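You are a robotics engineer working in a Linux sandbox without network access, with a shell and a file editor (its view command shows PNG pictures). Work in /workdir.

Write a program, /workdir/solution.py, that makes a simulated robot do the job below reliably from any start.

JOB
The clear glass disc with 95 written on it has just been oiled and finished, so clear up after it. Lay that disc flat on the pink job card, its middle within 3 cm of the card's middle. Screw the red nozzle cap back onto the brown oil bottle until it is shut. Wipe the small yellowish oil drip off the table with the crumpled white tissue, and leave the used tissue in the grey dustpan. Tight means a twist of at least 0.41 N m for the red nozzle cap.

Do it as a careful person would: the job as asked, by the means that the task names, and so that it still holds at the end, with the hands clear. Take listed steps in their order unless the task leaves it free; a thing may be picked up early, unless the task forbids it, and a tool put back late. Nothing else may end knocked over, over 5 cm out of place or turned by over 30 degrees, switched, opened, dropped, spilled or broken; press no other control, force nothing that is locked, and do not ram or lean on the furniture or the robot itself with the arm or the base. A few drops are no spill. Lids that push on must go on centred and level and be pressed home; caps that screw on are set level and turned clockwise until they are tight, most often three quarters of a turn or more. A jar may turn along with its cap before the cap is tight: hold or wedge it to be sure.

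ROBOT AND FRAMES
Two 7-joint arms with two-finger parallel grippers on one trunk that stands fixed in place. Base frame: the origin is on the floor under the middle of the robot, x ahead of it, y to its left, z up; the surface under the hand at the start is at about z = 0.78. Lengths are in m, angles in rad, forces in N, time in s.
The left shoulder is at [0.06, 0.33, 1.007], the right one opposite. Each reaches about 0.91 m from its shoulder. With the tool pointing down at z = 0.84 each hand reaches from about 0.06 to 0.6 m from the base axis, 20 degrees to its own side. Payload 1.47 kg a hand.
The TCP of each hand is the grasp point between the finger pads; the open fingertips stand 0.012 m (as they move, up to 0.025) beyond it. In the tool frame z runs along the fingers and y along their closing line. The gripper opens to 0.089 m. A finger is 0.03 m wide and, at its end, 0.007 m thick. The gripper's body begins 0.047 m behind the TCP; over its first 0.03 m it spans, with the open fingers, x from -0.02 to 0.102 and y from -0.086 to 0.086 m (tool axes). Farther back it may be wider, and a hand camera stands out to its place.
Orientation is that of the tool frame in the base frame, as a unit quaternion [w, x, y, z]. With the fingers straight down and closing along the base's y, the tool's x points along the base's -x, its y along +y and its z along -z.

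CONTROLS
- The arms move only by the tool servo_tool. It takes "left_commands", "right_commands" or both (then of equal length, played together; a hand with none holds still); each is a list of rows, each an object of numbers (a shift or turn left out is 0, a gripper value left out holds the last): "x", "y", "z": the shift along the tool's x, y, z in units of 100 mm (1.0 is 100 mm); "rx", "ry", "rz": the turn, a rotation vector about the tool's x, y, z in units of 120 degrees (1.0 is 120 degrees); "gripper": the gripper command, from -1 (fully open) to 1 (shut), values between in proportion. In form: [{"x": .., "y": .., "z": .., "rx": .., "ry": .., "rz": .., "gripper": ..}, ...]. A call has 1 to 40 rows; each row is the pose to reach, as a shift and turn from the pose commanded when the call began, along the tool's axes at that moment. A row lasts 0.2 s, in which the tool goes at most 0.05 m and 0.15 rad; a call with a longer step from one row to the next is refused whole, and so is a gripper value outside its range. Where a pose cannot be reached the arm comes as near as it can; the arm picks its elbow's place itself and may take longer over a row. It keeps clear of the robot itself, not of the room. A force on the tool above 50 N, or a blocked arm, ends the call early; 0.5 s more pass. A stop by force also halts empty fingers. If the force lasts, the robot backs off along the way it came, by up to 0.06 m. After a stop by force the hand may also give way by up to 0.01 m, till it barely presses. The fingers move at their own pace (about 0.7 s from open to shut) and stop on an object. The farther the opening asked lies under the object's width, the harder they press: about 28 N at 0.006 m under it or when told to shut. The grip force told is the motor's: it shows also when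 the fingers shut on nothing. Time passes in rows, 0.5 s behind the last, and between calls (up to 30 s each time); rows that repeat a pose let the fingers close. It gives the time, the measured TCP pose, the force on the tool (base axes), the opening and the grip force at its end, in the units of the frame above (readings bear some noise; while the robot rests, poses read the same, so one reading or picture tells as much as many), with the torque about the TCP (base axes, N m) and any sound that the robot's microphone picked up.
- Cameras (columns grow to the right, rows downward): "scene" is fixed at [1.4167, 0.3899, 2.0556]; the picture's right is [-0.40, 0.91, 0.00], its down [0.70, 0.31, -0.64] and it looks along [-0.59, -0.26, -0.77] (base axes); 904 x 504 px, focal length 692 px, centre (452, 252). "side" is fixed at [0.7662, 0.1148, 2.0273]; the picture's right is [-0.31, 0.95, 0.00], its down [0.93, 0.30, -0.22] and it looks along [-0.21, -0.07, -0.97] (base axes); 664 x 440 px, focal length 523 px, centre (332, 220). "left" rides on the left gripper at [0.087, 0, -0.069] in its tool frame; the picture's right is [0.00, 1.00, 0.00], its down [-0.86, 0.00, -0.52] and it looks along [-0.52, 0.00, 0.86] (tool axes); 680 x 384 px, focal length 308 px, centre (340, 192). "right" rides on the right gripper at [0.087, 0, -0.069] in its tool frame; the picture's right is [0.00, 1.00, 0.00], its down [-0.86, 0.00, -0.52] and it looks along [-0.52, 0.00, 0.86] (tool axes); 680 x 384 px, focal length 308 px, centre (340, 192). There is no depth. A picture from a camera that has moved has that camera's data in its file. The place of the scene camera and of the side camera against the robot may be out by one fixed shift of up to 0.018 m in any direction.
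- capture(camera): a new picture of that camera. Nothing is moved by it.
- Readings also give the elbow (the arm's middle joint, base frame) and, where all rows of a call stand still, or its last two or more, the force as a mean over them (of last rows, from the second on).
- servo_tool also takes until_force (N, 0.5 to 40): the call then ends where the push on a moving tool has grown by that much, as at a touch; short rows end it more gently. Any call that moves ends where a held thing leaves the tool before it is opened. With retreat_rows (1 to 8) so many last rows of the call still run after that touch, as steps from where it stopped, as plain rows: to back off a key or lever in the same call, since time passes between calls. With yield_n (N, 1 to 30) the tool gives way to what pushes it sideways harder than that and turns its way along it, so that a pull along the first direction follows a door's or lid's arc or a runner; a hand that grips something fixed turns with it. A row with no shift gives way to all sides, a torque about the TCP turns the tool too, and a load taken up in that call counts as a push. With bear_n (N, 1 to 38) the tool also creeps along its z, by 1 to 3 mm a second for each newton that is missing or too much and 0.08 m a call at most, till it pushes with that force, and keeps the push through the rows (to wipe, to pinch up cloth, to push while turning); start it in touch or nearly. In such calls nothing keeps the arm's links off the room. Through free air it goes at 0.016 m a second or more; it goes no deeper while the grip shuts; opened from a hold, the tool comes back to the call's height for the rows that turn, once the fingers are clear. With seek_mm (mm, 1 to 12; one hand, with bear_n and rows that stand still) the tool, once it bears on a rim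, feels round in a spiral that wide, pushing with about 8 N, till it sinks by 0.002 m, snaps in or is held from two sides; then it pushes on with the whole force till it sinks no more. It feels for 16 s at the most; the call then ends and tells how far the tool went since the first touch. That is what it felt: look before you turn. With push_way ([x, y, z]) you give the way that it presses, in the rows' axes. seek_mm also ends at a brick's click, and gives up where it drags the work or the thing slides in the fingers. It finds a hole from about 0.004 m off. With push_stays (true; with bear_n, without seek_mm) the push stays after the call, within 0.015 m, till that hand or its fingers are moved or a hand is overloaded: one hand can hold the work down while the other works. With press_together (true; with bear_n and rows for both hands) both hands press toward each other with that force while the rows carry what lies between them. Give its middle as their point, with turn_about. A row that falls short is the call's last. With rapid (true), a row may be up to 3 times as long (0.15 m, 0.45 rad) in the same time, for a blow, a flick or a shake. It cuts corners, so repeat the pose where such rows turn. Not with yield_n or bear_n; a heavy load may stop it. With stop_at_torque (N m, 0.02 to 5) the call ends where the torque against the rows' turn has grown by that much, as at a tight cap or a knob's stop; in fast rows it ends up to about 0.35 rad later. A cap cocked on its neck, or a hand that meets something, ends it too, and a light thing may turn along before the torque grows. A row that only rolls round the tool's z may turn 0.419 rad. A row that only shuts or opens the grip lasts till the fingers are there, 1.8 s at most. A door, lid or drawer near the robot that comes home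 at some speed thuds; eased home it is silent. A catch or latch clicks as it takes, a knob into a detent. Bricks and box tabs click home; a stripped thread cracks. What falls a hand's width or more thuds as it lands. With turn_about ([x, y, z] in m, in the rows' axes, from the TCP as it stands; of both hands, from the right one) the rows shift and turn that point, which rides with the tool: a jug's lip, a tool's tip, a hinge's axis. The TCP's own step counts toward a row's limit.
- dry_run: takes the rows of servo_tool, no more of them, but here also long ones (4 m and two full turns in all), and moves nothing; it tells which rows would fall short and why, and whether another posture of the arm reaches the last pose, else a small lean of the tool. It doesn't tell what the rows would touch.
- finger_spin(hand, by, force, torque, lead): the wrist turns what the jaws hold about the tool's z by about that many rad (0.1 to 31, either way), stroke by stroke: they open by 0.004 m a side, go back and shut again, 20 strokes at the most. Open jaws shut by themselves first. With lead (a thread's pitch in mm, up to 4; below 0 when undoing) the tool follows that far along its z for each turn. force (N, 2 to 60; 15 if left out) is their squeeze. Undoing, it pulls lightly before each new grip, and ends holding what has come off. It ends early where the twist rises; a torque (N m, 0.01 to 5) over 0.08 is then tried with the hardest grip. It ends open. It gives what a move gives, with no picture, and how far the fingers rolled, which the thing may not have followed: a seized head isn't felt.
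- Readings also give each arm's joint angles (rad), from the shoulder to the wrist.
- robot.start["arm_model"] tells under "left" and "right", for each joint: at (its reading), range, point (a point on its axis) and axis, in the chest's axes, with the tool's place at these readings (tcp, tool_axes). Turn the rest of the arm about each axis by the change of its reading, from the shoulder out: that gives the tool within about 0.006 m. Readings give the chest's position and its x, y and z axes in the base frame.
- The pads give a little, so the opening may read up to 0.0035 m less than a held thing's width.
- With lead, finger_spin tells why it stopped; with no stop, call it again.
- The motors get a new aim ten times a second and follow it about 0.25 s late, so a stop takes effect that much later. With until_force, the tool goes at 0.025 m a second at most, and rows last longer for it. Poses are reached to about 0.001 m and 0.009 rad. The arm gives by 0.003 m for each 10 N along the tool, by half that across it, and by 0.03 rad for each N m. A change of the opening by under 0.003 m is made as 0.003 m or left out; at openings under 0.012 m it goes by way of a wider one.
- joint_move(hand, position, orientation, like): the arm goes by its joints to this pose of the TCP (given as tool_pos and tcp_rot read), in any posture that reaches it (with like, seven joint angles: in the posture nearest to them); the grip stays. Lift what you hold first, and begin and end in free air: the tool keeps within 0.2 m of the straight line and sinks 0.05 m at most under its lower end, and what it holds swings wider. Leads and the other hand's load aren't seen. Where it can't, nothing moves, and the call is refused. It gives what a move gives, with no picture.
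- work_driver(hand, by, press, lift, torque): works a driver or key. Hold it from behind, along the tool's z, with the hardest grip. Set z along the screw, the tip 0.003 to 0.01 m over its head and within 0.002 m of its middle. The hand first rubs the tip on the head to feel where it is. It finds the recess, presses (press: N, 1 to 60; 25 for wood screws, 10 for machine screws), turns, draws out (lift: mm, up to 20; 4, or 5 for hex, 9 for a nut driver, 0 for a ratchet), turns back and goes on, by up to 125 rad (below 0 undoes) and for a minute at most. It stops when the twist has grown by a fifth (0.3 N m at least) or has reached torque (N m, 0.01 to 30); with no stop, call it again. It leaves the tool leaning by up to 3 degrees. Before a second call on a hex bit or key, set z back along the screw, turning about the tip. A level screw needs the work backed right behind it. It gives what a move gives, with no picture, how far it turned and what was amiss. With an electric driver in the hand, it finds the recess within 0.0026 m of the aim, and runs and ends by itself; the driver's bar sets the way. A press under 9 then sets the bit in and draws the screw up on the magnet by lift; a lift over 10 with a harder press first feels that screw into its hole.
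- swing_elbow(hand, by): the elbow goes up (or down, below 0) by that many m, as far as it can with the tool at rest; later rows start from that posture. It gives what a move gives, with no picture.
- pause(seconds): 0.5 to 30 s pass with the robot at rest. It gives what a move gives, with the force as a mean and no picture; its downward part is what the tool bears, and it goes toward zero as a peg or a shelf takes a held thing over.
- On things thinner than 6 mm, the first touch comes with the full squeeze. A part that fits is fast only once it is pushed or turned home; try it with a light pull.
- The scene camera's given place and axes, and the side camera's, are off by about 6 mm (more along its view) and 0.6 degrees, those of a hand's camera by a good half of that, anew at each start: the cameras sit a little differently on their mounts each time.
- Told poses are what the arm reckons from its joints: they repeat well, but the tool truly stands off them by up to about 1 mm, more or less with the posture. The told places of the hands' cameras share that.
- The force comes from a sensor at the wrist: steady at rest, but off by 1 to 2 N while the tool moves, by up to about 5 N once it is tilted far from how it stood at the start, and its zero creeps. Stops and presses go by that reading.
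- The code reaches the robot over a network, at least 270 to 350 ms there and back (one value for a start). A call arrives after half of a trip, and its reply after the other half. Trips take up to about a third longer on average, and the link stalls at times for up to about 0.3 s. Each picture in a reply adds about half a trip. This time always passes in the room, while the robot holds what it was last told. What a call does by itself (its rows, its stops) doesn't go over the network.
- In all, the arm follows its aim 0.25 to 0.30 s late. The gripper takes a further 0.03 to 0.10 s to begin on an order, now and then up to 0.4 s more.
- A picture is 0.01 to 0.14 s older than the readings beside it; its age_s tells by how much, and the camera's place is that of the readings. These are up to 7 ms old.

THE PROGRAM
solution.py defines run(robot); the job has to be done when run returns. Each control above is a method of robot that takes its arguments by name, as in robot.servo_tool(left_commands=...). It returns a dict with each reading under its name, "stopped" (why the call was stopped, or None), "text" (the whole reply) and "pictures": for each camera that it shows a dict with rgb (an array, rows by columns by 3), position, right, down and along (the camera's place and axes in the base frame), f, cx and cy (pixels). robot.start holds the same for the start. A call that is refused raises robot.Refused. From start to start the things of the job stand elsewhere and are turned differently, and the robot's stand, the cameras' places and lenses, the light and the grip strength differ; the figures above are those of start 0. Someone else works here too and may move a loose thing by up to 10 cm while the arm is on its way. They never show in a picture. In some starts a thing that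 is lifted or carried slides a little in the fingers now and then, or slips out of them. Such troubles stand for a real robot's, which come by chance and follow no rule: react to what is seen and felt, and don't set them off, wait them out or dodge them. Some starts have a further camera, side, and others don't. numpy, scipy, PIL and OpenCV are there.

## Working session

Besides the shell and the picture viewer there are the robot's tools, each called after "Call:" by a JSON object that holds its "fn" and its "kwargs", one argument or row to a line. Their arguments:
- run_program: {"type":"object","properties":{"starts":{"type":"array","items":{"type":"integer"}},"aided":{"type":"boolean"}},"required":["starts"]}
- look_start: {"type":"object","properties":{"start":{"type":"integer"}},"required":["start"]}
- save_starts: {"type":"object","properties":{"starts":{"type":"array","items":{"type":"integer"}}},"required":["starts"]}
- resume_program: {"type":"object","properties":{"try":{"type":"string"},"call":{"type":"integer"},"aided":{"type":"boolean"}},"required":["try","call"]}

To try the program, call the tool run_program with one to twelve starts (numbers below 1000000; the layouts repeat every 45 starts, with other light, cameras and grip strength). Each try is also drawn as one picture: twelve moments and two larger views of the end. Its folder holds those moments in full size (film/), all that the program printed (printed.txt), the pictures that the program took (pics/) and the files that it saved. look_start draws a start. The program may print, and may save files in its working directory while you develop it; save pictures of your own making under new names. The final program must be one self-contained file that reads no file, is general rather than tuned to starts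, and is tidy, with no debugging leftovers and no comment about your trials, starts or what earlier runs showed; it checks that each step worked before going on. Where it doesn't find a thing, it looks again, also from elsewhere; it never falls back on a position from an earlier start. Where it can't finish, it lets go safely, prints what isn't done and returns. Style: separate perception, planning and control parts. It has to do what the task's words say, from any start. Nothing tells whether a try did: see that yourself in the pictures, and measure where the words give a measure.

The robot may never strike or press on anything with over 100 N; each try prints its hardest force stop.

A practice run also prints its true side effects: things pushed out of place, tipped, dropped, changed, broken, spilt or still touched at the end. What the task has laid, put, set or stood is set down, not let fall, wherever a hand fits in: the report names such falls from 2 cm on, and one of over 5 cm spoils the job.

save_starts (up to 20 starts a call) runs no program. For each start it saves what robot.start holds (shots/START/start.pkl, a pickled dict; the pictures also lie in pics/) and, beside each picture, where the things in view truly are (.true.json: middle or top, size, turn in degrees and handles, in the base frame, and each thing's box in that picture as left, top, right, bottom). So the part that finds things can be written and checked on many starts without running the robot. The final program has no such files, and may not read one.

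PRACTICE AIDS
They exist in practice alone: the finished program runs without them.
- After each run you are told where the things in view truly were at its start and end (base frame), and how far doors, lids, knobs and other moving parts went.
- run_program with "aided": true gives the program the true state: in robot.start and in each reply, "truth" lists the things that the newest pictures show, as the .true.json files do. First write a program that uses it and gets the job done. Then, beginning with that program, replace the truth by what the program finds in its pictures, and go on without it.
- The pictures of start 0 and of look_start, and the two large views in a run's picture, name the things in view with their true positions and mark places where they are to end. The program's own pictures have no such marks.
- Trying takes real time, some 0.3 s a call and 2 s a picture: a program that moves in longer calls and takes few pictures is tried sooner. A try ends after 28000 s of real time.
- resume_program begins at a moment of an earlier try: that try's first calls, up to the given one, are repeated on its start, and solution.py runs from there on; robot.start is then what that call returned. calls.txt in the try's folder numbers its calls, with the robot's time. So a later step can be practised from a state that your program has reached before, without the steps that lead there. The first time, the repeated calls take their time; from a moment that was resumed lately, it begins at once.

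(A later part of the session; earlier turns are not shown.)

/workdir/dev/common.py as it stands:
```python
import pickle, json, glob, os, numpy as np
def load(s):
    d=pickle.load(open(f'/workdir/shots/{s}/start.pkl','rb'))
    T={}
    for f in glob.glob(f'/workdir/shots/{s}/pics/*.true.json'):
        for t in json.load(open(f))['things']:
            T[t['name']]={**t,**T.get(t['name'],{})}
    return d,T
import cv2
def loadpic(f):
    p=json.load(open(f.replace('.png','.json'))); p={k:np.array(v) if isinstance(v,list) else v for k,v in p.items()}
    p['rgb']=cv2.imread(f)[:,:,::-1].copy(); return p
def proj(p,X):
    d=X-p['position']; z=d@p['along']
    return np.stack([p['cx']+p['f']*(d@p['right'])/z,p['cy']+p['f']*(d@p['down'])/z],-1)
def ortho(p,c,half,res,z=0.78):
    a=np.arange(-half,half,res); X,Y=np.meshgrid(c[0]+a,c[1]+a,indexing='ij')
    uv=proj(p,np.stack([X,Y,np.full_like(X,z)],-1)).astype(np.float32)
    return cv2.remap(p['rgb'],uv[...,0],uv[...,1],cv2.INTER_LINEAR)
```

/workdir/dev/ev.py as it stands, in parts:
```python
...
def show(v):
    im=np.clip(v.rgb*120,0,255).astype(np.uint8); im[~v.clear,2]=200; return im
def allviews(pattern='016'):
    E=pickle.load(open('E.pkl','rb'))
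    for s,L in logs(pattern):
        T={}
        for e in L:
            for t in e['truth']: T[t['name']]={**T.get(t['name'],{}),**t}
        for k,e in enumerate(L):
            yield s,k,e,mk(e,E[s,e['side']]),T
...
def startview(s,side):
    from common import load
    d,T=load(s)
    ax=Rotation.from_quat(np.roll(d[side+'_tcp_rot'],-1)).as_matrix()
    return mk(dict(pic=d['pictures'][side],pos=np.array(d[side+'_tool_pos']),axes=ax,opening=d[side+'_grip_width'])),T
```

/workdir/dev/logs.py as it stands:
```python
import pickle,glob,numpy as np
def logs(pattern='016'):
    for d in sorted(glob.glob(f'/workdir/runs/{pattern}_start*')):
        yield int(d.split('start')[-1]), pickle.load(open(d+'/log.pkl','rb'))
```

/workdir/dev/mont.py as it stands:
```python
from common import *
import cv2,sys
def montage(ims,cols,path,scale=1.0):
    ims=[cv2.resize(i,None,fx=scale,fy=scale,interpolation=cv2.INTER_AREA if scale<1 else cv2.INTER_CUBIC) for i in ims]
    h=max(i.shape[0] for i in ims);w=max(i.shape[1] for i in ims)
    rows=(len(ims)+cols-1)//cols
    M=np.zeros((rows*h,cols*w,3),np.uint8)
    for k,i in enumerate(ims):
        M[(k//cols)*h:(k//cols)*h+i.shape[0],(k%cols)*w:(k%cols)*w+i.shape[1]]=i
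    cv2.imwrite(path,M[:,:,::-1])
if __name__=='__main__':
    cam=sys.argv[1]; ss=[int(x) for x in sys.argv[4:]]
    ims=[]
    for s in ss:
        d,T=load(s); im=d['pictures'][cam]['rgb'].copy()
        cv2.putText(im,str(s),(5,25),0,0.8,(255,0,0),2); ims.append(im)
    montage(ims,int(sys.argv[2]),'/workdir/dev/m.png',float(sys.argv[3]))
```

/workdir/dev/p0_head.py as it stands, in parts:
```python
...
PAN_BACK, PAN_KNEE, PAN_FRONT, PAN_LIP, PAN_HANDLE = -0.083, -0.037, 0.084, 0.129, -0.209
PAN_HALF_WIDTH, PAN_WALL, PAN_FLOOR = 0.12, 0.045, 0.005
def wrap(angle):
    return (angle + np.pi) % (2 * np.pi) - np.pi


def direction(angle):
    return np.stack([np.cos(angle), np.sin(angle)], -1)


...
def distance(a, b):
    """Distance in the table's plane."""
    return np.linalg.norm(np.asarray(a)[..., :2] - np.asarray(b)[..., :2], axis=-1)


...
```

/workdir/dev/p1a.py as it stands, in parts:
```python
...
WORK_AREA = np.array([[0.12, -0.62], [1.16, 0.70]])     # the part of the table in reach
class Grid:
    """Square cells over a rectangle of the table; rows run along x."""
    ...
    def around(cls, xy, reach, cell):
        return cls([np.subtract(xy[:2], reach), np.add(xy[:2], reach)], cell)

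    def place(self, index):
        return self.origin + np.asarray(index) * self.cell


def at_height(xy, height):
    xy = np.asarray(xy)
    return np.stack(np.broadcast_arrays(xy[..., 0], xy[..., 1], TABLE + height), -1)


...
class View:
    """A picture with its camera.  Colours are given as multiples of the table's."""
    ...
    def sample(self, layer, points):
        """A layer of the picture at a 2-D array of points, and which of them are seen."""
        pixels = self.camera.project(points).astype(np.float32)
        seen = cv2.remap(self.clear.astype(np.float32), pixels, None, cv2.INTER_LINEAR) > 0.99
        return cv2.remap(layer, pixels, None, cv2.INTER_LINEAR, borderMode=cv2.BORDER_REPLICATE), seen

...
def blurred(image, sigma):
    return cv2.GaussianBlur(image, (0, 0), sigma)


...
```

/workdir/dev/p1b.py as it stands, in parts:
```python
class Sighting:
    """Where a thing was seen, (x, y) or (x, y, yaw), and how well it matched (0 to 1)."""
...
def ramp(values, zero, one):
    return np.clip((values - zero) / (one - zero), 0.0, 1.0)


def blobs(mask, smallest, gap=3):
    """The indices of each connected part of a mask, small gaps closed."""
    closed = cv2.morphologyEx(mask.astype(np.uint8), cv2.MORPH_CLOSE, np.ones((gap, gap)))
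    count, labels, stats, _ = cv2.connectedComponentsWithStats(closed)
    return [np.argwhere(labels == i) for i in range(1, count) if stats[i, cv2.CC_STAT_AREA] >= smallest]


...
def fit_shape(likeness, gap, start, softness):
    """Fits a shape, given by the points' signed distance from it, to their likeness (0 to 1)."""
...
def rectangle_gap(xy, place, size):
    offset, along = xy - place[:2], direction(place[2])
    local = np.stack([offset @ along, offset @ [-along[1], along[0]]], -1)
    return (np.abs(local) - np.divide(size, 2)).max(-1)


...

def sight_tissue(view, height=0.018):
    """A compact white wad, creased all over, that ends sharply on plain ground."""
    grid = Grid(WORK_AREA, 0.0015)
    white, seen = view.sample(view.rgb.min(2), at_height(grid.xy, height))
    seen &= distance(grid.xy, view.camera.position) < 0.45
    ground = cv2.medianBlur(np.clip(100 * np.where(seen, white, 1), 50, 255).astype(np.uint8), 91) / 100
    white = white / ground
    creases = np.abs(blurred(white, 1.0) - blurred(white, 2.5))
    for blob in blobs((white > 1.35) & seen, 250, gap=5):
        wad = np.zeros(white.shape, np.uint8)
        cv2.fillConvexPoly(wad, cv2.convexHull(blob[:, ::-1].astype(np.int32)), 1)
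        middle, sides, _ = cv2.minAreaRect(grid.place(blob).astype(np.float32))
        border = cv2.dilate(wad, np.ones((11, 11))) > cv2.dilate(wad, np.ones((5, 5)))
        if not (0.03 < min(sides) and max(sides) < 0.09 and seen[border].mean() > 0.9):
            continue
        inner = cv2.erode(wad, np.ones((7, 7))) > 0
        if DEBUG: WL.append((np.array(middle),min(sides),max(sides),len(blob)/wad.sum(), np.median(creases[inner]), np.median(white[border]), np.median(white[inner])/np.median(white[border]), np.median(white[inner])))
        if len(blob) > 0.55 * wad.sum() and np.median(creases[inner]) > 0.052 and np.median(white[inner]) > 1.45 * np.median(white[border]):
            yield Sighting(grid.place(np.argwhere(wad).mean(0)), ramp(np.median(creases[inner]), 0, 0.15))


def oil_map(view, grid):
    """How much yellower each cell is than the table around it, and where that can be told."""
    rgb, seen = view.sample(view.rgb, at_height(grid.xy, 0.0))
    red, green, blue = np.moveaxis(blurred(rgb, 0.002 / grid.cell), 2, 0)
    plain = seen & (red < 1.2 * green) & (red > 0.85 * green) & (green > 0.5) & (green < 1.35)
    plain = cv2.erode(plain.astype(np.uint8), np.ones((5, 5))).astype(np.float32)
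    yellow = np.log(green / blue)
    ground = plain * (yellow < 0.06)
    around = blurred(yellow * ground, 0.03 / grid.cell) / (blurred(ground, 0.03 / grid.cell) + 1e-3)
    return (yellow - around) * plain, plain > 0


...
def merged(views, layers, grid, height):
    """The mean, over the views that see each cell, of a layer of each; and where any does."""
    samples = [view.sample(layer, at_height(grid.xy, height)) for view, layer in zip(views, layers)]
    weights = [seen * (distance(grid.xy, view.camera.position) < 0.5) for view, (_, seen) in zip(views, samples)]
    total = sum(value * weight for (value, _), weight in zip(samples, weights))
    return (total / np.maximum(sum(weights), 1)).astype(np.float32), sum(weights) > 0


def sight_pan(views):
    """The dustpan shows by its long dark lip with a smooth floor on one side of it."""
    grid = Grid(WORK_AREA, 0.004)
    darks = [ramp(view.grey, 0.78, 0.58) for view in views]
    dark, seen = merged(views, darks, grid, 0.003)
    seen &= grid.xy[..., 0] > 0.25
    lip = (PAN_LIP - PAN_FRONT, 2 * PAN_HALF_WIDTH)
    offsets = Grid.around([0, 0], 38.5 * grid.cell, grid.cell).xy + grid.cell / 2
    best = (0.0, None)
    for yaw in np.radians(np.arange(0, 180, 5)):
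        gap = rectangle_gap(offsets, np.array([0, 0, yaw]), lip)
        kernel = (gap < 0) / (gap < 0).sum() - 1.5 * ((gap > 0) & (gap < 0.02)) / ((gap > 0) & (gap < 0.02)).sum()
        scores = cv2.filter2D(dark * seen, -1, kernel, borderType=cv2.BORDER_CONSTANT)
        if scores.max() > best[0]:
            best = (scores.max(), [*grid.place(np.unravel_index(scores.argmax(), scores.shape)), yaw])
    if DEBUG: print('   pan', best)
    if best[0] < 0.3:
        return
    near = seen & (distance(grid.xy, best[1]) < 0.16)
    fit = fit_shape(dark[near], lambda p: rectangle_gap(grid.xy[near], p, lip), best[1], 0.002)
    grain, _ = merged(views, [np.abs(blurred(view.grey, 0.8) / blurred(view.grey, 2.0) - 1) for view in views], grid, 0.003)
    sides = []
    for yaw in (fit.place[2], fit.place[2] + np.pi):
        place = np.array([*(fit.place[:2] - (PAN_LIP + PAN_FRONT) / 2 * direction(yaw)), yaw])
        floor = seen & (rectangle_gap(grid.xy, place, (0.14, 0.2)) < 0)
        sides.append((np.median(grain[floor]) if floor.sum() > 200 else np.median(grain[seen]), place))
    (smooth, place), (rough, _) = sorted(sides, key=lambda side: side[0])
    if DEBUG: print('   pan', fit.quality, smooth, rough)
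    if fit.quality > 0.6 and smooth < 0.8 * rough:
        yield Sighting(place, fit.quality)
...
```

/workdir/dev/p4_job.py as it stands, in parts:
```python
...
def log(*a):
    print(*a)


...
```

View /workdir/dev/m.png

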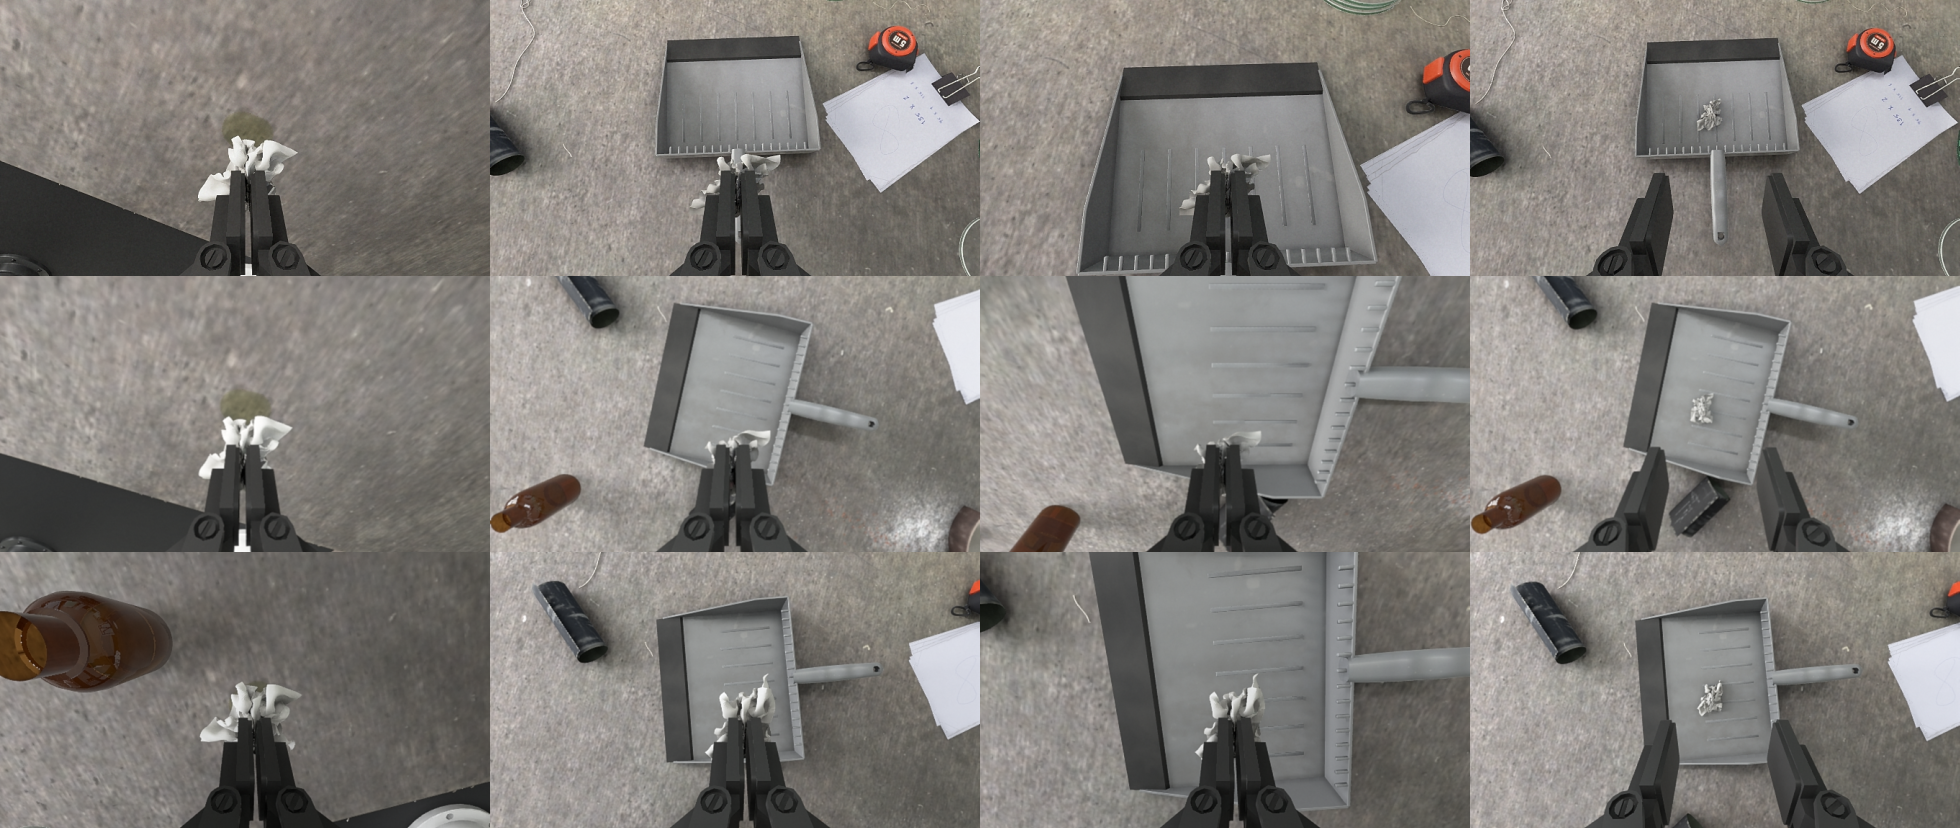

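```bash
cd /workdir/dev; cat > ev4.py <<'EOF'
from ev import *
from common import loadpic
import glob
def crease_map(view, height=0.012):
    grid = Grid(WORK_AREA, 0.0015)
    white, seen = view.sample(view.rgb.min(2), at_height(grid.xy, height))
    seen &= distance(grid.xy, view.camera.position) < 0.45
    lw=np.log(white)
    band = blurred(lw, 1.0) - blurred(lw, 2.5)
    gx,gy=np.gradient(blurred(lw,1.0))
    a,b,c=(blurred(q*seen,5.0) for q in (gx*gx,gx*gy,gy*gy))
    weak=np.sqrt(np.maximum((a+c)/2-np.hypot((a-c)/2,b),0))
    return grid,white,seen,blurred(np.abs(band)*seen,5.0),weak
if __name__=='__main__':
    ims=[]
    for s in (15,27,29):
        fs=sorted(glob.glob(f'../runs/019_start{s}/pics/*_right.png'))
        for f in (fs[-1],fs[3]):
            v=View(loadpic(f))
            grid,white,seen,cr,weak=crease_map(v)
            for m,k in ((white*seen,100),(weak*seen,2500)):
                ims.append(np.dstack([np.clip(m*k,0,255).astype(np.uint8)]*3)[::-1,::-1][:600,250:])
    montage(ims,4,'m.png',0.7)
EOF
python3 ev4.py
```

```text
(no output)
```

View /workdir/dev/m.png

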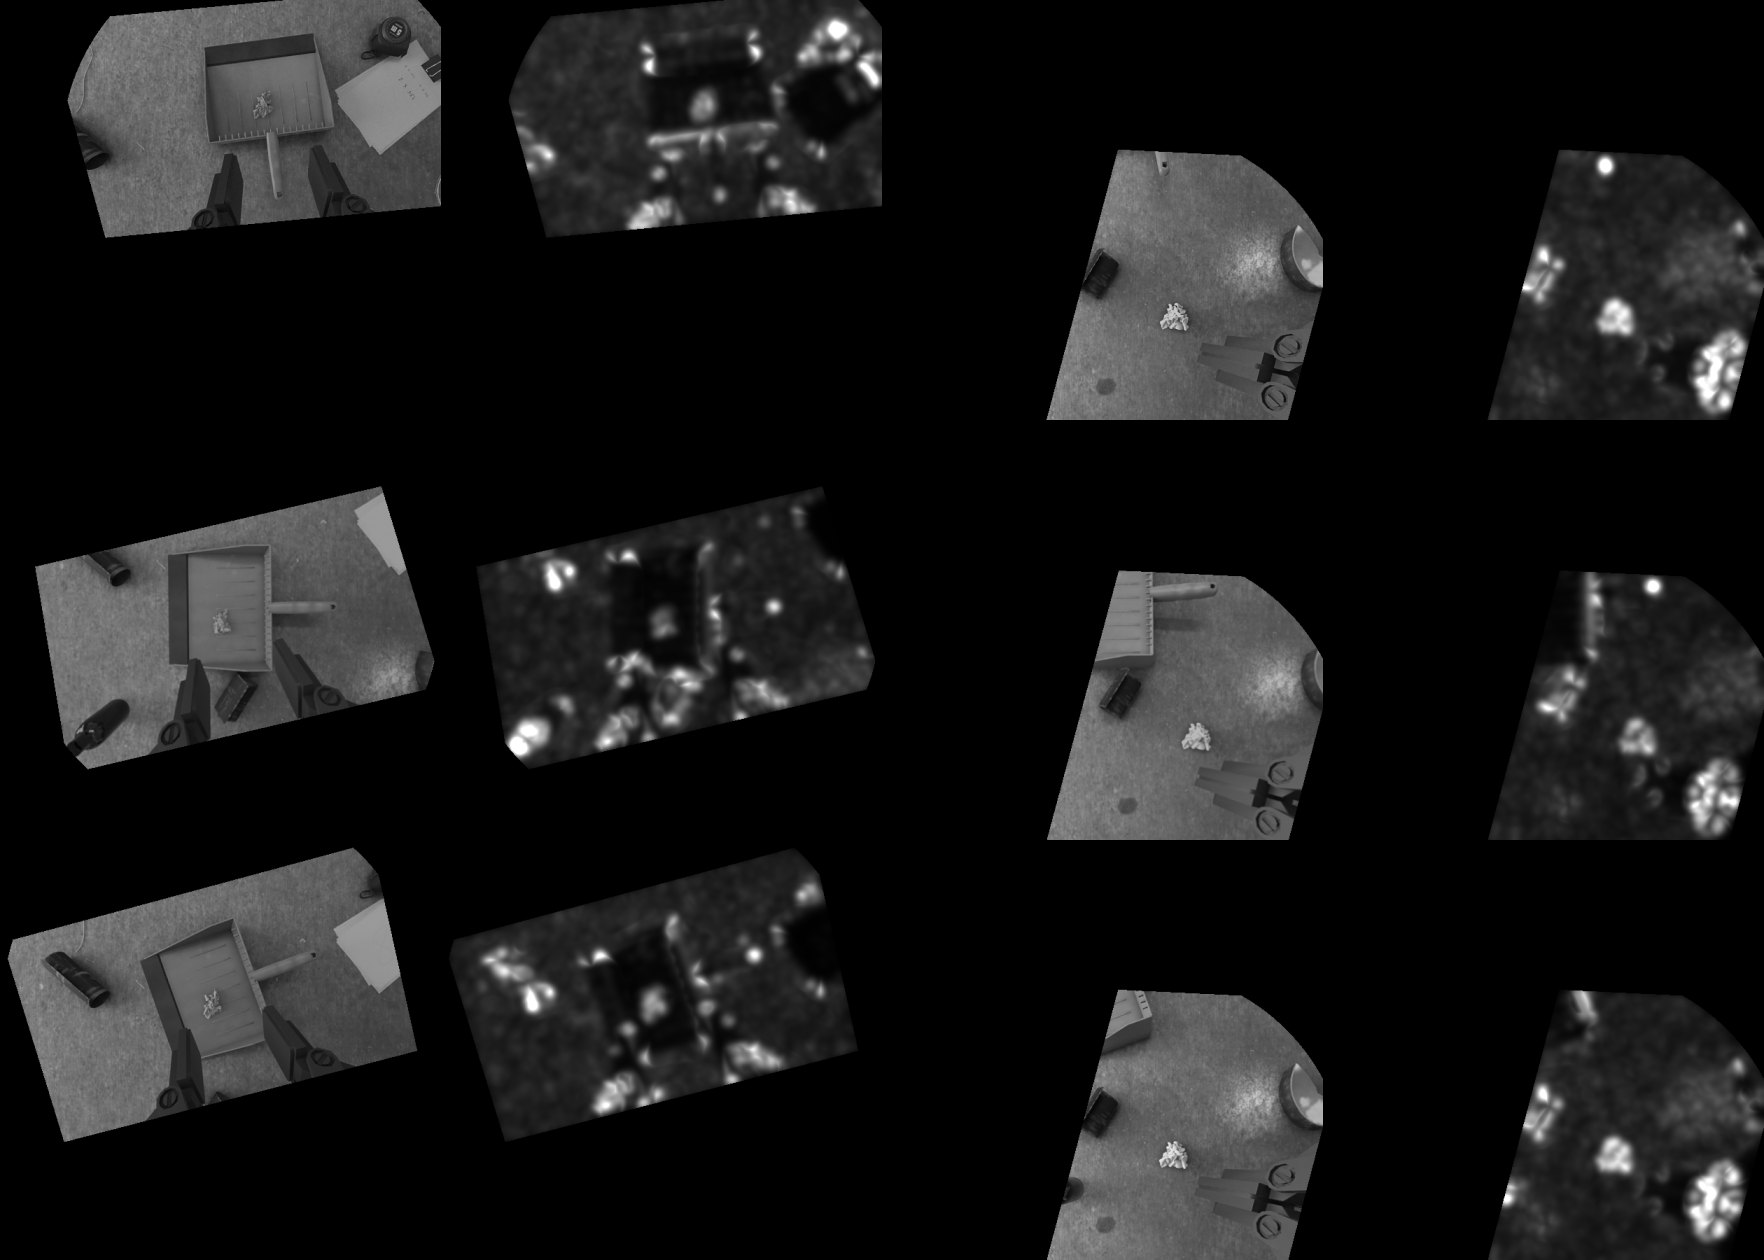

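```bash
cd /workdir/dev; cat > ev4.py <<'EOF'
from ev import *
from common import loadpic
import glob
def cands(view, height=0.014):
    grid = Grid(WORK_AREA, 0.0015)
    white, seen = view.sample(view.rgb.min(2), at_height(grid.xy, height))
    seen &= distance(grid.xy, view.camera.position) < 0.45
    gx,gy=np.gradient(blurred(np.log(np.maximum(white,0.5)),1.0))
    a,b,c=(blurred(q*seen,5.0) for q in (gx*gx,gx*gy,gy*gy))
    rumple=np.sqrt(np.maximum((a+c)/2-np.hypot((a-c)/2,b),0))
    for blob in blobs(rumple>0.034,250):
        wad = np.zeros(white.shape, np.uint8); wad[tuple(blob.T)]=1
        middle, sides, _ = cv2.minAreaRect(grid.place(blob).astype(np.float32))
        border = cv2.dilate(wad, np.ones((13, 13))) > cv2.dilate(wad, np.ones((5, 5)))
        inner = cv2.erode(wad, np.ones((7, 7))) > 0
        if inner.sum()<20: continue
        g=np.median(white[border])
        yield grid.place(blob.mean(0)), np.array([min(sides),max(sides),len(blob)*grid.cell**2/np.prod(sides),seen[border].mean(),g,np.median(white[inner])/g,np.percentile(white[inner],85)/g,np.percentile(white[inner],10)/g,np.median(rumple[inner]),np.median(rumple[border])])
if __name__=='__main__':
    np.set_printoptions(precision=3,suppress=True,linewidth=200)
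    for s in (15,27,29):
        fs=sorted(glob.glob(f'../runs/019_start{s}/pics/*_right.png'))
        for f in (fs[-1],fs[-2]):
            for p,x in cands(View(loadpic(f))): 
                if x[5]>0.95: print(s,f[-14:],p,x)
    P,N=[],[]
    def add(v,T,tag):
        t=[T[k] for k in T if 'tissue' in k]
        for p,x in cands(v):
            (P if t and distance(p,np.array(t[0]['centre']))<0.025 else N).append((tag,p,x))
    for s,k,e,v,T in allviews(): add(v,T,(s,k))
    for s in range(0,60,2):
        v,T=startview(s,'right'); add(v,T,(s,'r'))
    pickle.dump((P,N),open('wads.pkl','wb'))
    X=np.array([x for _,_,x in P]); print(len(X)); print(np.percentile(X,[0,5,50,95,100],axis=0))
    for t,p,x in N:
        if x[5]>1.0 and x[3]>0.85 and x[1]<0.11 and x[7]>0.6: print(t,p,x)
EOF
python3 ev4.py
```

```text
15 /060_right.png [ 0.837 -0.483] [0.025 0.044 0.665 1.    0.727 1.791 1.898 0.876 0.062 0.019]
15 /060_right.png [ 0.889 -0.374] [0.016 0.042 0.906 1.    0.674 1.251 1.477 0.986 0.053 0.021]
15 /060_right.png [ 0.932 -0.238] [0.045 0.062 0.793 1.    0.886 1.041 1.383 0.77  0.05  0.02 ]
15 /057_right.png [ 0.931 -0.234] [0.058 0.075 0.771 1.    0.958 0.96  1.319 0.487 0.062 0.019]
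27 /060_right.png [0.495 0.142] [0.036 0.059 0.745 1.    0.355 1.337 3.171 0.698 0.061 0.018]
27 /060_right.png [ 0.629 -0.086] [0.06  0.079 0.504 1.    0.779 0.994 1.531 0.537 0.053 0.018]
27 /060_right.png [ 0.719 -0.15 ] [0.037 0.043 0.729 1.    1.008 1.16  1.382 0.866 0.045 0.021]
27 /060_right.png [ 0.757 -0.26 ] [0.024 0.051 0.771 1.    0.822 0.967 1.315 0.425 0.057 0.019]
27 /057_right.png [ 0.726 -0.149] [0.054 0.072 0.655 1.    0.873 1.003 1.251 0.614 0.049 0.022]
29 /060_right.png [ 0.808 -0.13 ] [0.052 0.058 0.773 1.    0.972 1.053 1.439 0.752 0.057 0.018]
29 /060_right.png [ 0.841 -0.48 ] [0.025 0.043 0.657 1.    0.736 1.742 1.856 0.957 0.06  0.019]
29 /058_right.png [ 0.81  -0.127] [0.057 0.079 0.766 1.    0.904 0.979 1.494 0.61  0.058 0.019]
52
[[0.021 0.038 0.735 0.547 0.695 0.844 1.357 0.569 0.05  0.017]
 [0.043 0.075 0.752 0.597 0.732 1.257 1.753 0.667 0.058 0.018]
 [0.078 0.081 0.78  1.    0.788 1.497 2.135 0.793 0.065 0.019]
 [0.081 0.085 0.818 1.    0.956 1.68  2.228 0.872 0.071 0.02 ]
 [0.082 0.09  0.865 1.    0.962 1.696 2.242 0.902 0.077 0.021]]
(1, 0) [0.387 0.243] [0.022 0.036 0.821 1.    1.066 1.189 1.473 0.877 0.046 0.022]
(1, 2) [ 0.667 -0.56 ] [0.025 0.03  0.865 1.    0.848 1.607 2.01  0.964 0.058 0.019]
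(1, 3) [ 0.66  -0.558] [0.028 0.034 0.853 1.    0.774 1.488 1.979 0.766 0.058 0.02 ]
(1, 3) [ 0.831 -0.48 ] [0.024 0.04  0.641 1.    0.845 1.723 1.795 1.234 0.06  0.019]
(1, 4) [ 0.92  -0.217] [0.017 0.042 0.875 1.    0.697 1.29  1.465 0.904 0.051 0.018]
(1, 7) [0.133 0.315] [0.028 0.032 0.89  1.    0.403 3.339 3.705 2.377 0.064 0.021]
(1, 7) [0.173 0.318] [0.028 0.038 0.759 1.    0.422 1.606 2.49  0.747 0.055 0.017]
(1, 8) [0.393 0.252] [0.022 0.036 0.843 1.    0.881 1.126 1.469 0.932 0.046 0.021]
(1, 9) [0.727 0.601] [0.022 0.027 0.937 1.    1.008 1.026 1.215 0.668 0.055 0.017]
(1, 10) [0.369 0.029] [0.033 0.034 0.852 1.    0.232 1.424 5.143 0.745 0.075 0.013]
(1, 10) [0.395 0.252] [0.024 0.038 0.843 1.    0.9   1.094 1.553 0.896 0.049 0.021]
(1, 12) [0.34 0.01] [0.032 0.041 0.884 1.    0.254 1.917 4.7   0.736 0.069 0.017]
(1, 12) [0.398 0.253] [0.025 0.038 0.827 1.    0.868 1.12  1.533 0.916 0.048 0.021]
(1, 13) [0.403 0.254] [0.025 0.037 0.829 1.    0.878 1.066 1.557 0.9   0.05  0.021]
(16, 2) [ 0.67  -0.508] [0.023 0.029 0.877 1.    0.867 1.685 1.97  1.216 0.056 0.019]
(16, 3) [ 0.662 -0.506] [0.025 0.031 0.868 1.    0.786 1.588 1.963 0.94  0.056 0.019]
(16, 3) [ 0.733 -0.611] [0.022 0.043 0.816 1.    0.797 1.496 2.001 0.973 0.066 0.016]
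(16, 4) [ 0.737 -0.611] [0.022 0.045 0.82  1.    0.685 1.478 2.027 0.97  0.068 0.016]
(16, 4) [ 1.101 -0.467] [0.046 0.048 0.831 1.    0.575 1.091 2.146 0.705 0.076 0.021]
(16, 6) [0.609 0.256] [0.028 0.045 0.861 1.    0.347 1.462 3.464 0.787 0.063 0.019]
(16, 6) [0.618 0.22 ] [0.028 0.029 0.86  1.    0.307 1.017 2.367 0.807 0.063 0.02 ]
(16, 7) [0.135 0.312] [0.03  0.032 0.819 1.    0.434 3.264 3.597 2.249 0.062 0.019]
(16, 8) [0.152 0.318] [0.024 0.025 0.919 1.    1.005 1.296 1.39  0.755 0.057 0.019]
(16, 10) [0.407 0.056] [0.019 0.034 0.869 1.    0.96  1.102 1.538 0.945 0.044 0.022]
(16, 12) [0.41  0.067] [0.021 0.034 0.85  1.    0.832 1.163 1.5   0.919 0.045 0.022]
(16, 13) [0.412 0.063] [0.019 0.035 0.865 1.    0.851 1.167 1.51  0.962 0.044 0.022]
(26, 2) [ 0.669 -0.561] [0.023 0.029 0.912 1.    0.836 1.68  1.979 1.134 0.055 0.019]
(26, 3) [ 0.661 -0.559] [0.026 0.034 0.831 1.    0.766 1.555 1.959 0.838 0.057 0.019]
(26, 3) [0.829 0.034] [0.035 0.037 0.848 1.    1.045 1.038 1.34  0.611 0.068 0.018]
(26, 10) [ 0.258 -0.033] [0.023 0.039 0.891 1.    0.875 1.169 1.551 0.956 0.045 0.021]
(26, 12) [ 0.305 -0.034] [0.033 0.057 0.67  0.952 0.256 2.834 4.414 0.978 0.061 0.019]
(26, 14) [ 0.264 -0.031] [0.021 0.037 0.909 1.    0.832 1.214 1.51  0.977 0.044 0.022]
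(32, 2) [ 0.672 -0.562] [0.027 0.031 0.87  1.    0.903 1.508 1.979 0.911 0.061 0.019]
(32, 3) [ 0.664 -0.559] [0.028 0.035 0.844 1.    0.796 1.404 1.952 0.76  0.062 0.02 ]
(32, 3) [ 0.838 -0.479] [0.025 0.043 0.667 1.    0.862 1.667 1.791 0.9   0.057 0.019]
(32, 6) [0.662 0.224] [0.027 0.045 0.848 1.    0.373 1.975 3.119 0.994 0.058 0.017]
(32, 7) [0.133 0.311] [0.025 0.026 0.872 1.    0.427 3.239 3.639 2.22  0.053 0.02 ]
(32, 8) [0.634 0.23 ] [0.026 0.04  0.898 1.    0.411 1.202 2.623 0.738 0.061 0.017]
(32, 10) [0.324 0.057] [0.02  0.034 0.872 1.    0.894 1.212 1.489 0.965 0.045 0.021]
(35, 2) [ 0.67  -0.561] [0.024 0.029 0.831 1.    0.873 1.687 1.906 1.068 0.056 0.019]
(35, 2) [ 0.714 -0.212] [0.025 0.032 0.845 1.    0.706 1.478 1.785 0.824 0.073 0.017]
(35, 3) [ 0.662 -0.559] [0.026 0.034 0.842 1.    0.78  1.52  1.927 0.767 0.057 0.019]
(35, 3) [ 0.717 -0.212] [0.023 0.03  0.834 1.    0.615 1.126 1.614 0.661 0.069 0.017]
(35, 6) [0.39  0.279] [0.023 0.037 0.878 1.    0.526 1.041 1.928 0.629 0.055 0.02 ]
(35, 7) [0.134 0.312] [0.027 0.028 0.854 1.    0.417 3.321 3.652 2.426 0.056 0.019]
(35, 7) [0.24  0.192] [0.02  0.034 0.882 1.    0.907 1.257 1.501 0.945 0.044 0.02 ]
(35, 10) [0.24 0.19] [0.021 0.037 0.858 1.    0.863 1.208 1.506 0.942 0.046 0.02 ]
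(35, 11) [0.359 0.218] [0.032 0.036 0.895 1.    0.238 2.454 4.829 0.791 0.075 0.013]
(35, 12) [0.313 0.275] [0.041 0.042 0.753 1.    0.307 1.777 3.804 0.782 0.064 0.018]
(35, 13) [0.245 0.193] [0.02  0.036 0.856 0.991 0.848 1.247 1.502 0.967 0.045 0.02 ]
(35, 14) [0.132 0.265] [0.024 0.026 0.956 0.905 0.469 1.775 2.29  1.29  0.056 0.019]
(8, 3) [ 0.715 -0.56 ] [0.027 0.031 0.84  1.    0.796 1.549 1.913 0.871 0.055 0.019]
(8, 4) [ 0.706 -0.562] [0.024 0.036 0.844 1.    0.648 1.532 2.002 0.882 0.063 0.018]
(8, 6) [0.349 0.06 ] [0.022 0.034 0.841 1.    0.881 1.01  1.621 0.85  0.044 0.023]
(8, 7) [0.133 0.315] [0.028 0.034 0.904 1.    0.404 3.448 3.77  2.184 0.07  0.018]
(8, 8) [0.148 0.321] [0.025 0.028 0.873 1.    1.017 1.387 1.464 0.758 0.059 0.019]
(8, 10) [0.135 0.325] [0.027 0.03  0.903 0.905 0.443 3.786 3.795 1.581 0.063 0.016]
(8, 10) [0.161 0.283] [0.027 0.03  0.883 1.    1.018 1.542 1.62  1.009 0.06  0.02 ]
(8, 10) [0.353 0.055] [0.02  0.034 0.865 1.    0.921 1.018 1.63  0.886 0.042 0.023]
(8, 11) [0.135 0.349] [0.027 0.03  0.825 1.    0.391 4.048 4.109 1.873 0.06  0.016]
(8, 11) [0.137 0.268] [0.026 0.027 0.892 1.    0.678 1.55  1.829 0.846 0.061 0.018]
(8, 11) [0.16  0.308] [0.031 0.032 0.853 1.    0.914 1.604 1.71  1.052 0.068 0.018]
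(4, 'r') [0.29  0.151] [0.021 0.037 0.886 1.    1.008 1.169 1.553 0.948 0.044 0.022]
(6, 'r') [ 0.356 -0.042] [0.02  0.033 0.86  1.    1.064 1.086 1.515 0.888 0.043 0.021]
(10, 'r') [ 0.693 -0.272] [0.023 0.031 0.843 1.    0.701 1.289 1.508 0.688 0.069 0.016]
(12, 'r') [0.302 0.14 ] [0.026 0.041 0.846 1.    1.03  1.045 1.669 0.895 0.052 0.021]
(14, 'r') [ 0.4   -0.062] [0.019 0.035 0.895 1.    0.996 1.168 1.46  0.949 0.042 0.021]
(20, 'r') [ 0.319 -0.066] [0.02  0.037 0.88  1.    1.028 1.101 1.591 0.885 0.045 0.021]
(34, 'r') [0.423 0.239] [0.022 0.038 0.898 1.    0.985 1.254 1.532 0.947 0.045 0.02 ]
(38, 'r') [ 0.36 -0.06] [0.02  0.035 0.871 1.    1.018 1.162 1.596 0.884 0.043 0.022]
(40, 'r') [0.59 0.19] [0.024 0.039 0.841 0.877 0.579 1.244 2.163 0.662 0.057 0.016]
(42, 'r') [ 0.339 -0.015] [0.019 0.033 0.899 1.    1.011 1.081 1.478 0.934 0.043 0.022]
(56, 'r') [ 0.627 -0.203] [0.02  0.053 0.673 1.    0.793 1.139 1.229 0.851 0.052 0.022]
(58, 'r') [ 0.418 -0.108] [0.023 0.037 0.823 1.    0.984 1.152 1.495 0.94  0.044 0.02 ]
```

```bash
cd /workdir/dev; python3 - <<'EOF'
import re
s=open('p1b.py').read()
a=s.index('def sight_tissue'); b=s.index('def oil_map')
s=s[:a]+'''def creases(white):
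    """How steeply a picture varies in its flattest direction: high only where it is crumpled."""
    down, across = np.gradient(blurred(np.log(np.maximum(white, 0.5)), 1.0))
    a, b, c = (blurred(product, 5.0) for product in (down * down, down * across, across * across))
    return np.sqrt(np.maximum((a + c) / 2 - np.hypot((a - c) / 2, b), 0.0))


def sight_wad(view, height, narrowest, contrast):
    """A compact, crumpled thing on plain ground, paler than it by that contrast."""
    grid = Grid(WORK_AREA, 0.0015)
    white, seen = view.sample(view.rgb.min(2), at_height(grid.xy, height))
    seen &= distance(grid.xy, view.camera.position) < 0.45
    for blob in blobs((creases(white) > 0.034) & seen, 400):
        wad = np.zeros(white.shape, np.uint8)
        wad[tuple(blob.T)] = 1
        _, sides, _ = cv2.minAreaRect(grid.place(blob).astype(np.float32))
        border = cv2.dilate(wad, np.ones((9, 9))) > cv2.dilate(wad, np.ones((3, 3)))
        compact = len(blob) * grid.cell ** 2 > 0.66 * np.prod(sides)
        if compact and narrowest < min(sides) and 0.04 < max(sides) < 0.1 and seen[border].mean() > 0.8:
            ground = np.median(white[border])
            inner = white[cv2.erode(wad, np.ones((7, 7))) > 0] / ground
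            folds, middling, crests = np.percentile(inner, [10, 50, 85])
            if ground > 0.62 and folds > 0.58 and middling > 0.95 and crests > contrast:
                yield Sighting(grid.place(blob.mean(0)), ramp(len(blob), 0, 3000))


def sight_tissue(view):
    return sight_wad(view, 0.018, 0.055, 1.6)


def sight_used_tissue(view):
    return sight_wad(view, 0.012, 0.033, 1.22)


'''+s[b:]
open('p1b.py','w').write(s)
EOF
cat > ev4.py <<'EOF'
from ev import *
from common import loadpic
import glob
np.set_printoptions(precision=3,suppress=True,linewidth=200)
for s in (15,27,29):
    fs=sorted(glob.glob(f'../runs/019_start{s}/pics/*_right.png'))
    for f in fs[-1:]+fs[4:8]:
        v=View(loadpic(f)); print(s,f[-14:],[x.place for x in sight_tissue(v)],[x.place for x in sight_used_tissue(v)])
R={0:[],1:[]}
def add(v,T,tag):
    t=[T[k] for k in T if 'tissue' in k]
    c=np.array(t[0]['centre'])
    vis=v.sample(v.grey,at_height(c[:2]+0.045*direction(np.linspace(0,6,20))[None],0.02))[1].all() and distance(c,v.camera.position)<0.39
    for i,fn in enumerate((sight_tissue,sight_used_tissue)):
        S=list(fn(v)); hit=[x for x in S if distance(x.place,c)<0.025]
        if vis and not hit: print('miss',i,tag)
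        for x in S:
            if x in hit: R[i].append(x.place-c[:2])
            else: print('FP',i,tag,x.place)
for s,k,e,v,T in allviews(): add(v,T,(s,k))
for s in range(60):
    for side in ('right','left'):
        v,T=startview(s,side); add(v,T,(s,side))
for i in R: print(len(R[i]),np.mean(R[i],0)*1000,np.std(R[i],0)*1000,np.abs(R[i]).max(0)*1000)
EOF
python3 ev4.py
```

```text
15 /060_right.png [] [array([ 0.932, -0.238])]
15 /009_right.png [] []
15 /012_right.png [] []
15 /027_right.png [array([ 0.479, -0.302])] [array([ 0.477, -0.303])]
15 /030_right.png [array([ 0.483, -0.302])] [array([ 0.479, -0.303])]
27 /060_right.png [] [array([ 0.719, -0.15 ])]
27 /009_right.png [array([ 0.482, -0.345])] [array([ 0.48 , -0.347])]
27 /012_right.png [] []
27 /027_right.png [array([ 0.482, -0.35 ])] [array([ 0.48, -0.35])]
27 /030_right.png [array([ 0.487, -0.351])] [array([ 0.483, -0.351])]
29 /060_right.png [] [array([ 0.807, -0.13 ])]
29 /009_right.png [] []
29 /012_right.png [] []
29 /027_right.png [array([ 0.481, -0.305])] [array([ 0.479, -0.305])]
29 /030_right.png [array([ 0.487, -0.305])] [array([ 0.482, -0.306])]
78 [-8.791  3.533] [4.113 3.576] [18.424 11.684]
78 [-6.359  0.77 ] [3.257 3.267] [15.479  9.196]
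```

```bash
cd /workdir/dev; python3 - <<'EOF'
s=open('p1b.py').read()
s=s.replace('''                yield Sighting(grid.place(blob.mean(0)), ramp(len(blob), 0, 3000))''','''                paleness = ramp(white[tuple(blob.T)] / ground, 1.1, contrast)
                yield Sighting(grid.place(np.average(blob, 0, paleness)), ramp(paleness.sum(), 0, 2000))''')
s=s.replace("sight_wad(view, 0.018,","sight_wad(view, 0.016,")
open('p1b.py','w').write(s)
EOF
python3 ev4.py | tail -8
```

```text
27 /030_right.png [array([ 0.482, -0.349])] [array([ 0.478, -0.351])]
29 /060_right.png [] [array([ 0.807, -0.127])]
29 /009_right.png [] []
29 /012_right.png [] []
29 /027_right.png [array([ 0.479, -0.303])] [array([ 0.478, -0.304])]
29 /030_right.png [array([ 0.482, -0.304])] [array([ 0.479, -0.305])]
78 [-6.165  3.266] [3.332 3.199] [15.122 10.917]
78 [-5.14   1.069] [3.142 3.173] [13.598  8.797]
```

```bash
cd /workdir/dev; cat > ev5.py <<'EOF'
from ev import *
from common import loadpic
import glob
np.set_printoptions(precision=3,suppress=True,linewidth=200)
for s in (15,27,29):
    fs=sorted(glob.glob(f'../runs/019_start{s}/pics/*_right.png'))
    for f in fs[-5:]:
        t=time.time();v=View(loadpic(f)); print(s,f[-14:],[(x.place,round(x.quality,2)) for x in sight_pan([v])],round(time.time()-t,2))
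n=0
for s,k,e,v,T in allviews():
    t=[T[k] for k in T if 'dustpan' in k][0]
    for x in sight_pan([v]):
        print(s,k,(x.place[:2]-np.array(t.get('top',t['centre']))[:2])*1000,round(float(np.degrees(wrap(x.place[2]-np.radians(t['yaw']))))),round(x.quality,2))
EOF
python3 ev5.py
```

```text
15 /050_right.png [(array([ 0.953, -0.246,  0.131]), np.float64(0.92))] 0.51
15 /053_right.png [(array([ 0.953, -0.246,  0.134]), np.float64(0.92))] 0.51
15 /055_right.png [(array([ 0.953, -0.245,  0.131]), np.float64(0.88))] 0.5
15 /057_right.png [(array([ 0.953, -0.245,  0.131]), np.float64(0.88))] 0.49
15 /060_right.png [(array([ 0.952, -0.246,  0.131]), np.float64(0.93))] 0.51
27 /050_right.png [(array([ 0.755, -0.163,  1.574]), np.float64(0.85))] 0.47
27 /052_right.png [(array([ 0.752, -0.163,  1.57 ]), np.float64(0.8))] 0.5
27 /055_right.png [(array([ 0.639, -0.168,  1.633]), np.float64(0.69))] 0.54
27 /057_right.png [(array([ 0.732, -0.161,  3.092]), np.float64(0.64))] 0.52
27 /060_right.png [(array([ 0.755, -0.163,  1.575]), np.float64(0.81))] 0.49
29 /051_right.png [(array([ 0.833, -0.133,  1.912]), np.float64(0.92))] 0.5
29 /053_right.png [(array([ 0.832, -0.134,  1.909]), np.float64(0.85))] 0.49
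29 /056_right.png [(array([ 0.797, -0.147,  1.905]), np.float64(0.76))] 0.43
29 /058_right.png [(array([ 0.798, -0.147,  1.92 ]), np.float64(0.73))] 0.43
29 /060_right.png [(array([ 0.811, -0.142,  1.922]), np.float64(0.81))] 0.51
1 3 [13.143 16.436] -180 0.74
1 4 [-1.433  3.559] 0 0.83
16 0 [ 2.773 -4.102] 0 0.93
16 2 [ 1.414 -3.475] 0 0.94
16 3 [-0.488 -2.887] 0 0.95
16 4 [-18.173 -25.046] -180 0.61
26 4 [ 2.386 -2.807] 0 0.91
26 12 [-501.31    61.175] -156 0.77
32 0 [-4.23   2.689] 0 0.88
32 4 [1.175 4.363] 0 0.71
32 7 [-6.677 -1.279] 0 0.88
32 9 [4.221 1.505] 0 0.87
35 0 [-2.456  4.849] 0 0.89
35 3 [-1.535  4.367] 0 0.89
35 4 [-1.174  4.31 ] 0 0.94
35 9 [-2.085  0.261] 0 0.89
35 12 [-589.286  529.032] 129 0.78
8 0 [-4.285 -3.063] 0 0.94
8 3 [-3.528 -1.844] 0 0.95
8 4 [-29.625   3.223] -179 0.8
8 9 [-3.563 -3.567] 0 0.92
```

```bash
cd /workdir/dev; python3 - <<'EOF'
s=open('p1b.py').read()
a=s.index('def sight_pan')
s=s[:a]+'''def find_dark_bar(grid, dark, size):
    """How well, and where as (x, y, yaw), a rectangle of that size stands out in a dark layer."""
    offsets = Grid.around([0, 0], 38.5 * grid.cell, grid.cell).xy + grid.cell / 2
    found = []
    for yaw in np.radians(np.arange(0, 180, 5)):
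        gap = rectangle_gap(offsets, np.array([0, 0, yaw]), size)
        inside, margin = gap < 0, (gap > 0) & (gap < 0.02)
        kernel = inside / inside.sum() - 1.5 * margin / margin.sum()
        scores = cv2.filter2D(dark, -1, kernel, borderType=cv2.BORDER_CONSTANT)
        found.append((scores.max(), [*peak(grid, scores), yaw]))
    return max(found)


def sight_pan(views):
    """The dustpan shows by its long dark lip with a smooth grey floor on one side of it."""
    grid = Grid(WORK_AREA + [[0.13, 0.0], [0.05, 0.0]], 0.004)
    lip = (PAN_LIP - PAN_FRONT, 2 * PAN_HALF_WIDTH)
    dark, seen = merged(views, [ramp(view.grey, 0.78, 0.58) for view in views], grid, 0.003)
    score, start = find_dark_bar(grid, dark * seen, lip)
    if score < 0.3:
        return
    near = seen & (distance(grid.xy, start) < 0.16)
    fit = fit_shape(dark[near], lambda p: rectangle_gap(grid.xy[near], p, lip), start, 0.002)
    if fit.quality < 0.65 or seen[rectangle_gap(grid.xy, fit.place, lip) < 0.008].mean() < 0.8:
        return
    grains = [np.abs(blurred(view.grey, 0.8) / blurred(view.grey, 2.0) - 1) for view in views]
    grain, _ = merged(views, grains, grid, 0.003)
    sides = []
    for yaw in (fit.place[2], fit.place[2] + np.pi):
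        place = np.array([*(fit.place[:2] - (PAN_LIP + PAN_FRONT) / 2 * direction(yaw)), yaw])
        floor = rectangle_gap(grid.xy, place, (0.14, 0.2)) < 0
        if (floor & seen).sum() > 150:
            sides.append((np.median(grain[floor & seen]), dark[floor & seen].mean(), place))
    if len(sides) == 2:
        (smooth, shade, place), (rough, _, _) = sorted(sides, key=lambda side: side[0])
        if DEBUG: print('   pan', fit.quality, seen[rectangle_gap(grid.xy, fit.place, lip) < 0.008].mean(), smooth, rough, shade)
        if smooth < 0.75 * rough and shade < 0.3:
            yield Sighting(place, fit.quality)
RIM_RADIUS=0.047
DEBUG=1
def peak(grid, scores):
    return grid.place(np.unravel_index(scores.argmax(), scores.shape))
'''
open('p1b.py','w').write(s)
EOF
python3 ev5.py | sed 's/np.float64//g' | awk '{printf "%s", $0; if ($1!="pan") print ""}' | sed -E 's/([0-9]\.[0-9]{4})[0-9]+/\1/g'
```

```text
   pan 0.9232 1.0 0.0053 0.0189 0.0098 /050_right.png [(array([ 0.953, -0.246,  0.131]), (0.92))] 0.32
   pan 0.9127 1.0 0.0061 0.0163 0.1768 /053_right.png [(array([ 0.952, -0.245,  0.131]), (0.91))] 0.31
15 /055_right.png [] 0.3
15 /057_right.png [] 0.29
   pan 0.9211 1.0 0.0059 0.0189 0.0212 /060_right.png [(array([ 0.953, -0.246,  0.131]), (0.92))] 0.31
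   pan 0.8553 1.0 0.0034 0.0136 0.0369 /050_right.png [(array([ 0.755, -0.163,  1.574]), (0.86))] 0.32
27 /052_right.png [] 0.3
27 /055_right.png [] 0.33
27 /057_right.png [] 0.34
   pan 0.8129 1.0 0.0032 0.0138 0.0003 /060_right.png [(array([ 0.755, -0.163,  1.574]), (0.81))] 0.33
   pan 0.9259 1.0 0.0052 0.0170 0.1133 /051_right.png [(array([ 0.833, -0.133,  1.912]), (0.93))] 0.33
   pan 0.8468 0.9620 0.0028 0.0120 0.1152 /053_right.png [(array([ 0.832, -0.134,  1.909]), (0.85))] 0.33
29 /056_right.png [] 0.29
29 /058_right.png [] 0.29
   pan 0.8223 1.0 0.0035 0.0165 0.0081 /060_right.png [(array([ 0.816, -0.14 ,  1.923]), (0.82))] 0.38
   pan 0.7334 0.8164 0.0056 0.0138 0.0121 3 [13.149 16.275] -180 0.73
   pan 0.8375 1.0 0.0053 0.0156 0.0030 4 [-1.226  3.37 ] 0 0.84
   pan 0.7678 0.8637 0.0141 0.0173 0.1719   pan 0.9457 0.9373 0.0038 0.0109 0.0001 3 [-0.641 -2.82 ] 0 0.95
   pan 0.9130 1.0 0.0037 0.0107 0.0398 4 [ 2.213 -2.91 ] 0 0.91
   pan 0.7614 0.9260 0.0116 0.0154 0.1991   pan 0.7085 1.0 0.0058 0.0171 0.0004 4 [1.362 4.387] 0 0.71
   pan 0.8667 1.0 0.0033 0.0119 0.0023 9 [4.154 1.529] 0 0.87
   pan 0.8964 0.8932 0.0042 0.0162 0.035 0 [-2.52   4.699] -1 0.9
   pan 0.8948 1.0 0.0040 0.0160 0.0001 3 [-1.401  4.652] 0 0.89
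   pan 0.8893 1.0 0.0046 0.0133 0.035 9 [-2.057  0.214] 0 0.89
   pan 0.7787 1.0 0.0118 0.0141 0.0022   pan 0.9347 0.9784 0.0036 0.0144 0.08 0 [-4.224 -3.076] 0 0.93
   pan 0.9467 1.0 0.0040 0.0133 0.0005 3 [-3.583 -1.828] 0 0.95
   pan 0.7961 1.0 0.0047 0.0150 0.0478 4 [-29.578   2.993] -179 0.8
```

```bash
cd /workdir/dev; python3 - <<'EOF'
from ev import *
ims=[]
for s,k,e,v,T in allviews():
    if (s,k) in [(1,3),(8,4),(32,4),(16,0),(32,0),(1,4)]:
        ims.append(show(v))
montage(ims,3,'m.png',0.8)
EOF
```

```text
(no output)
```

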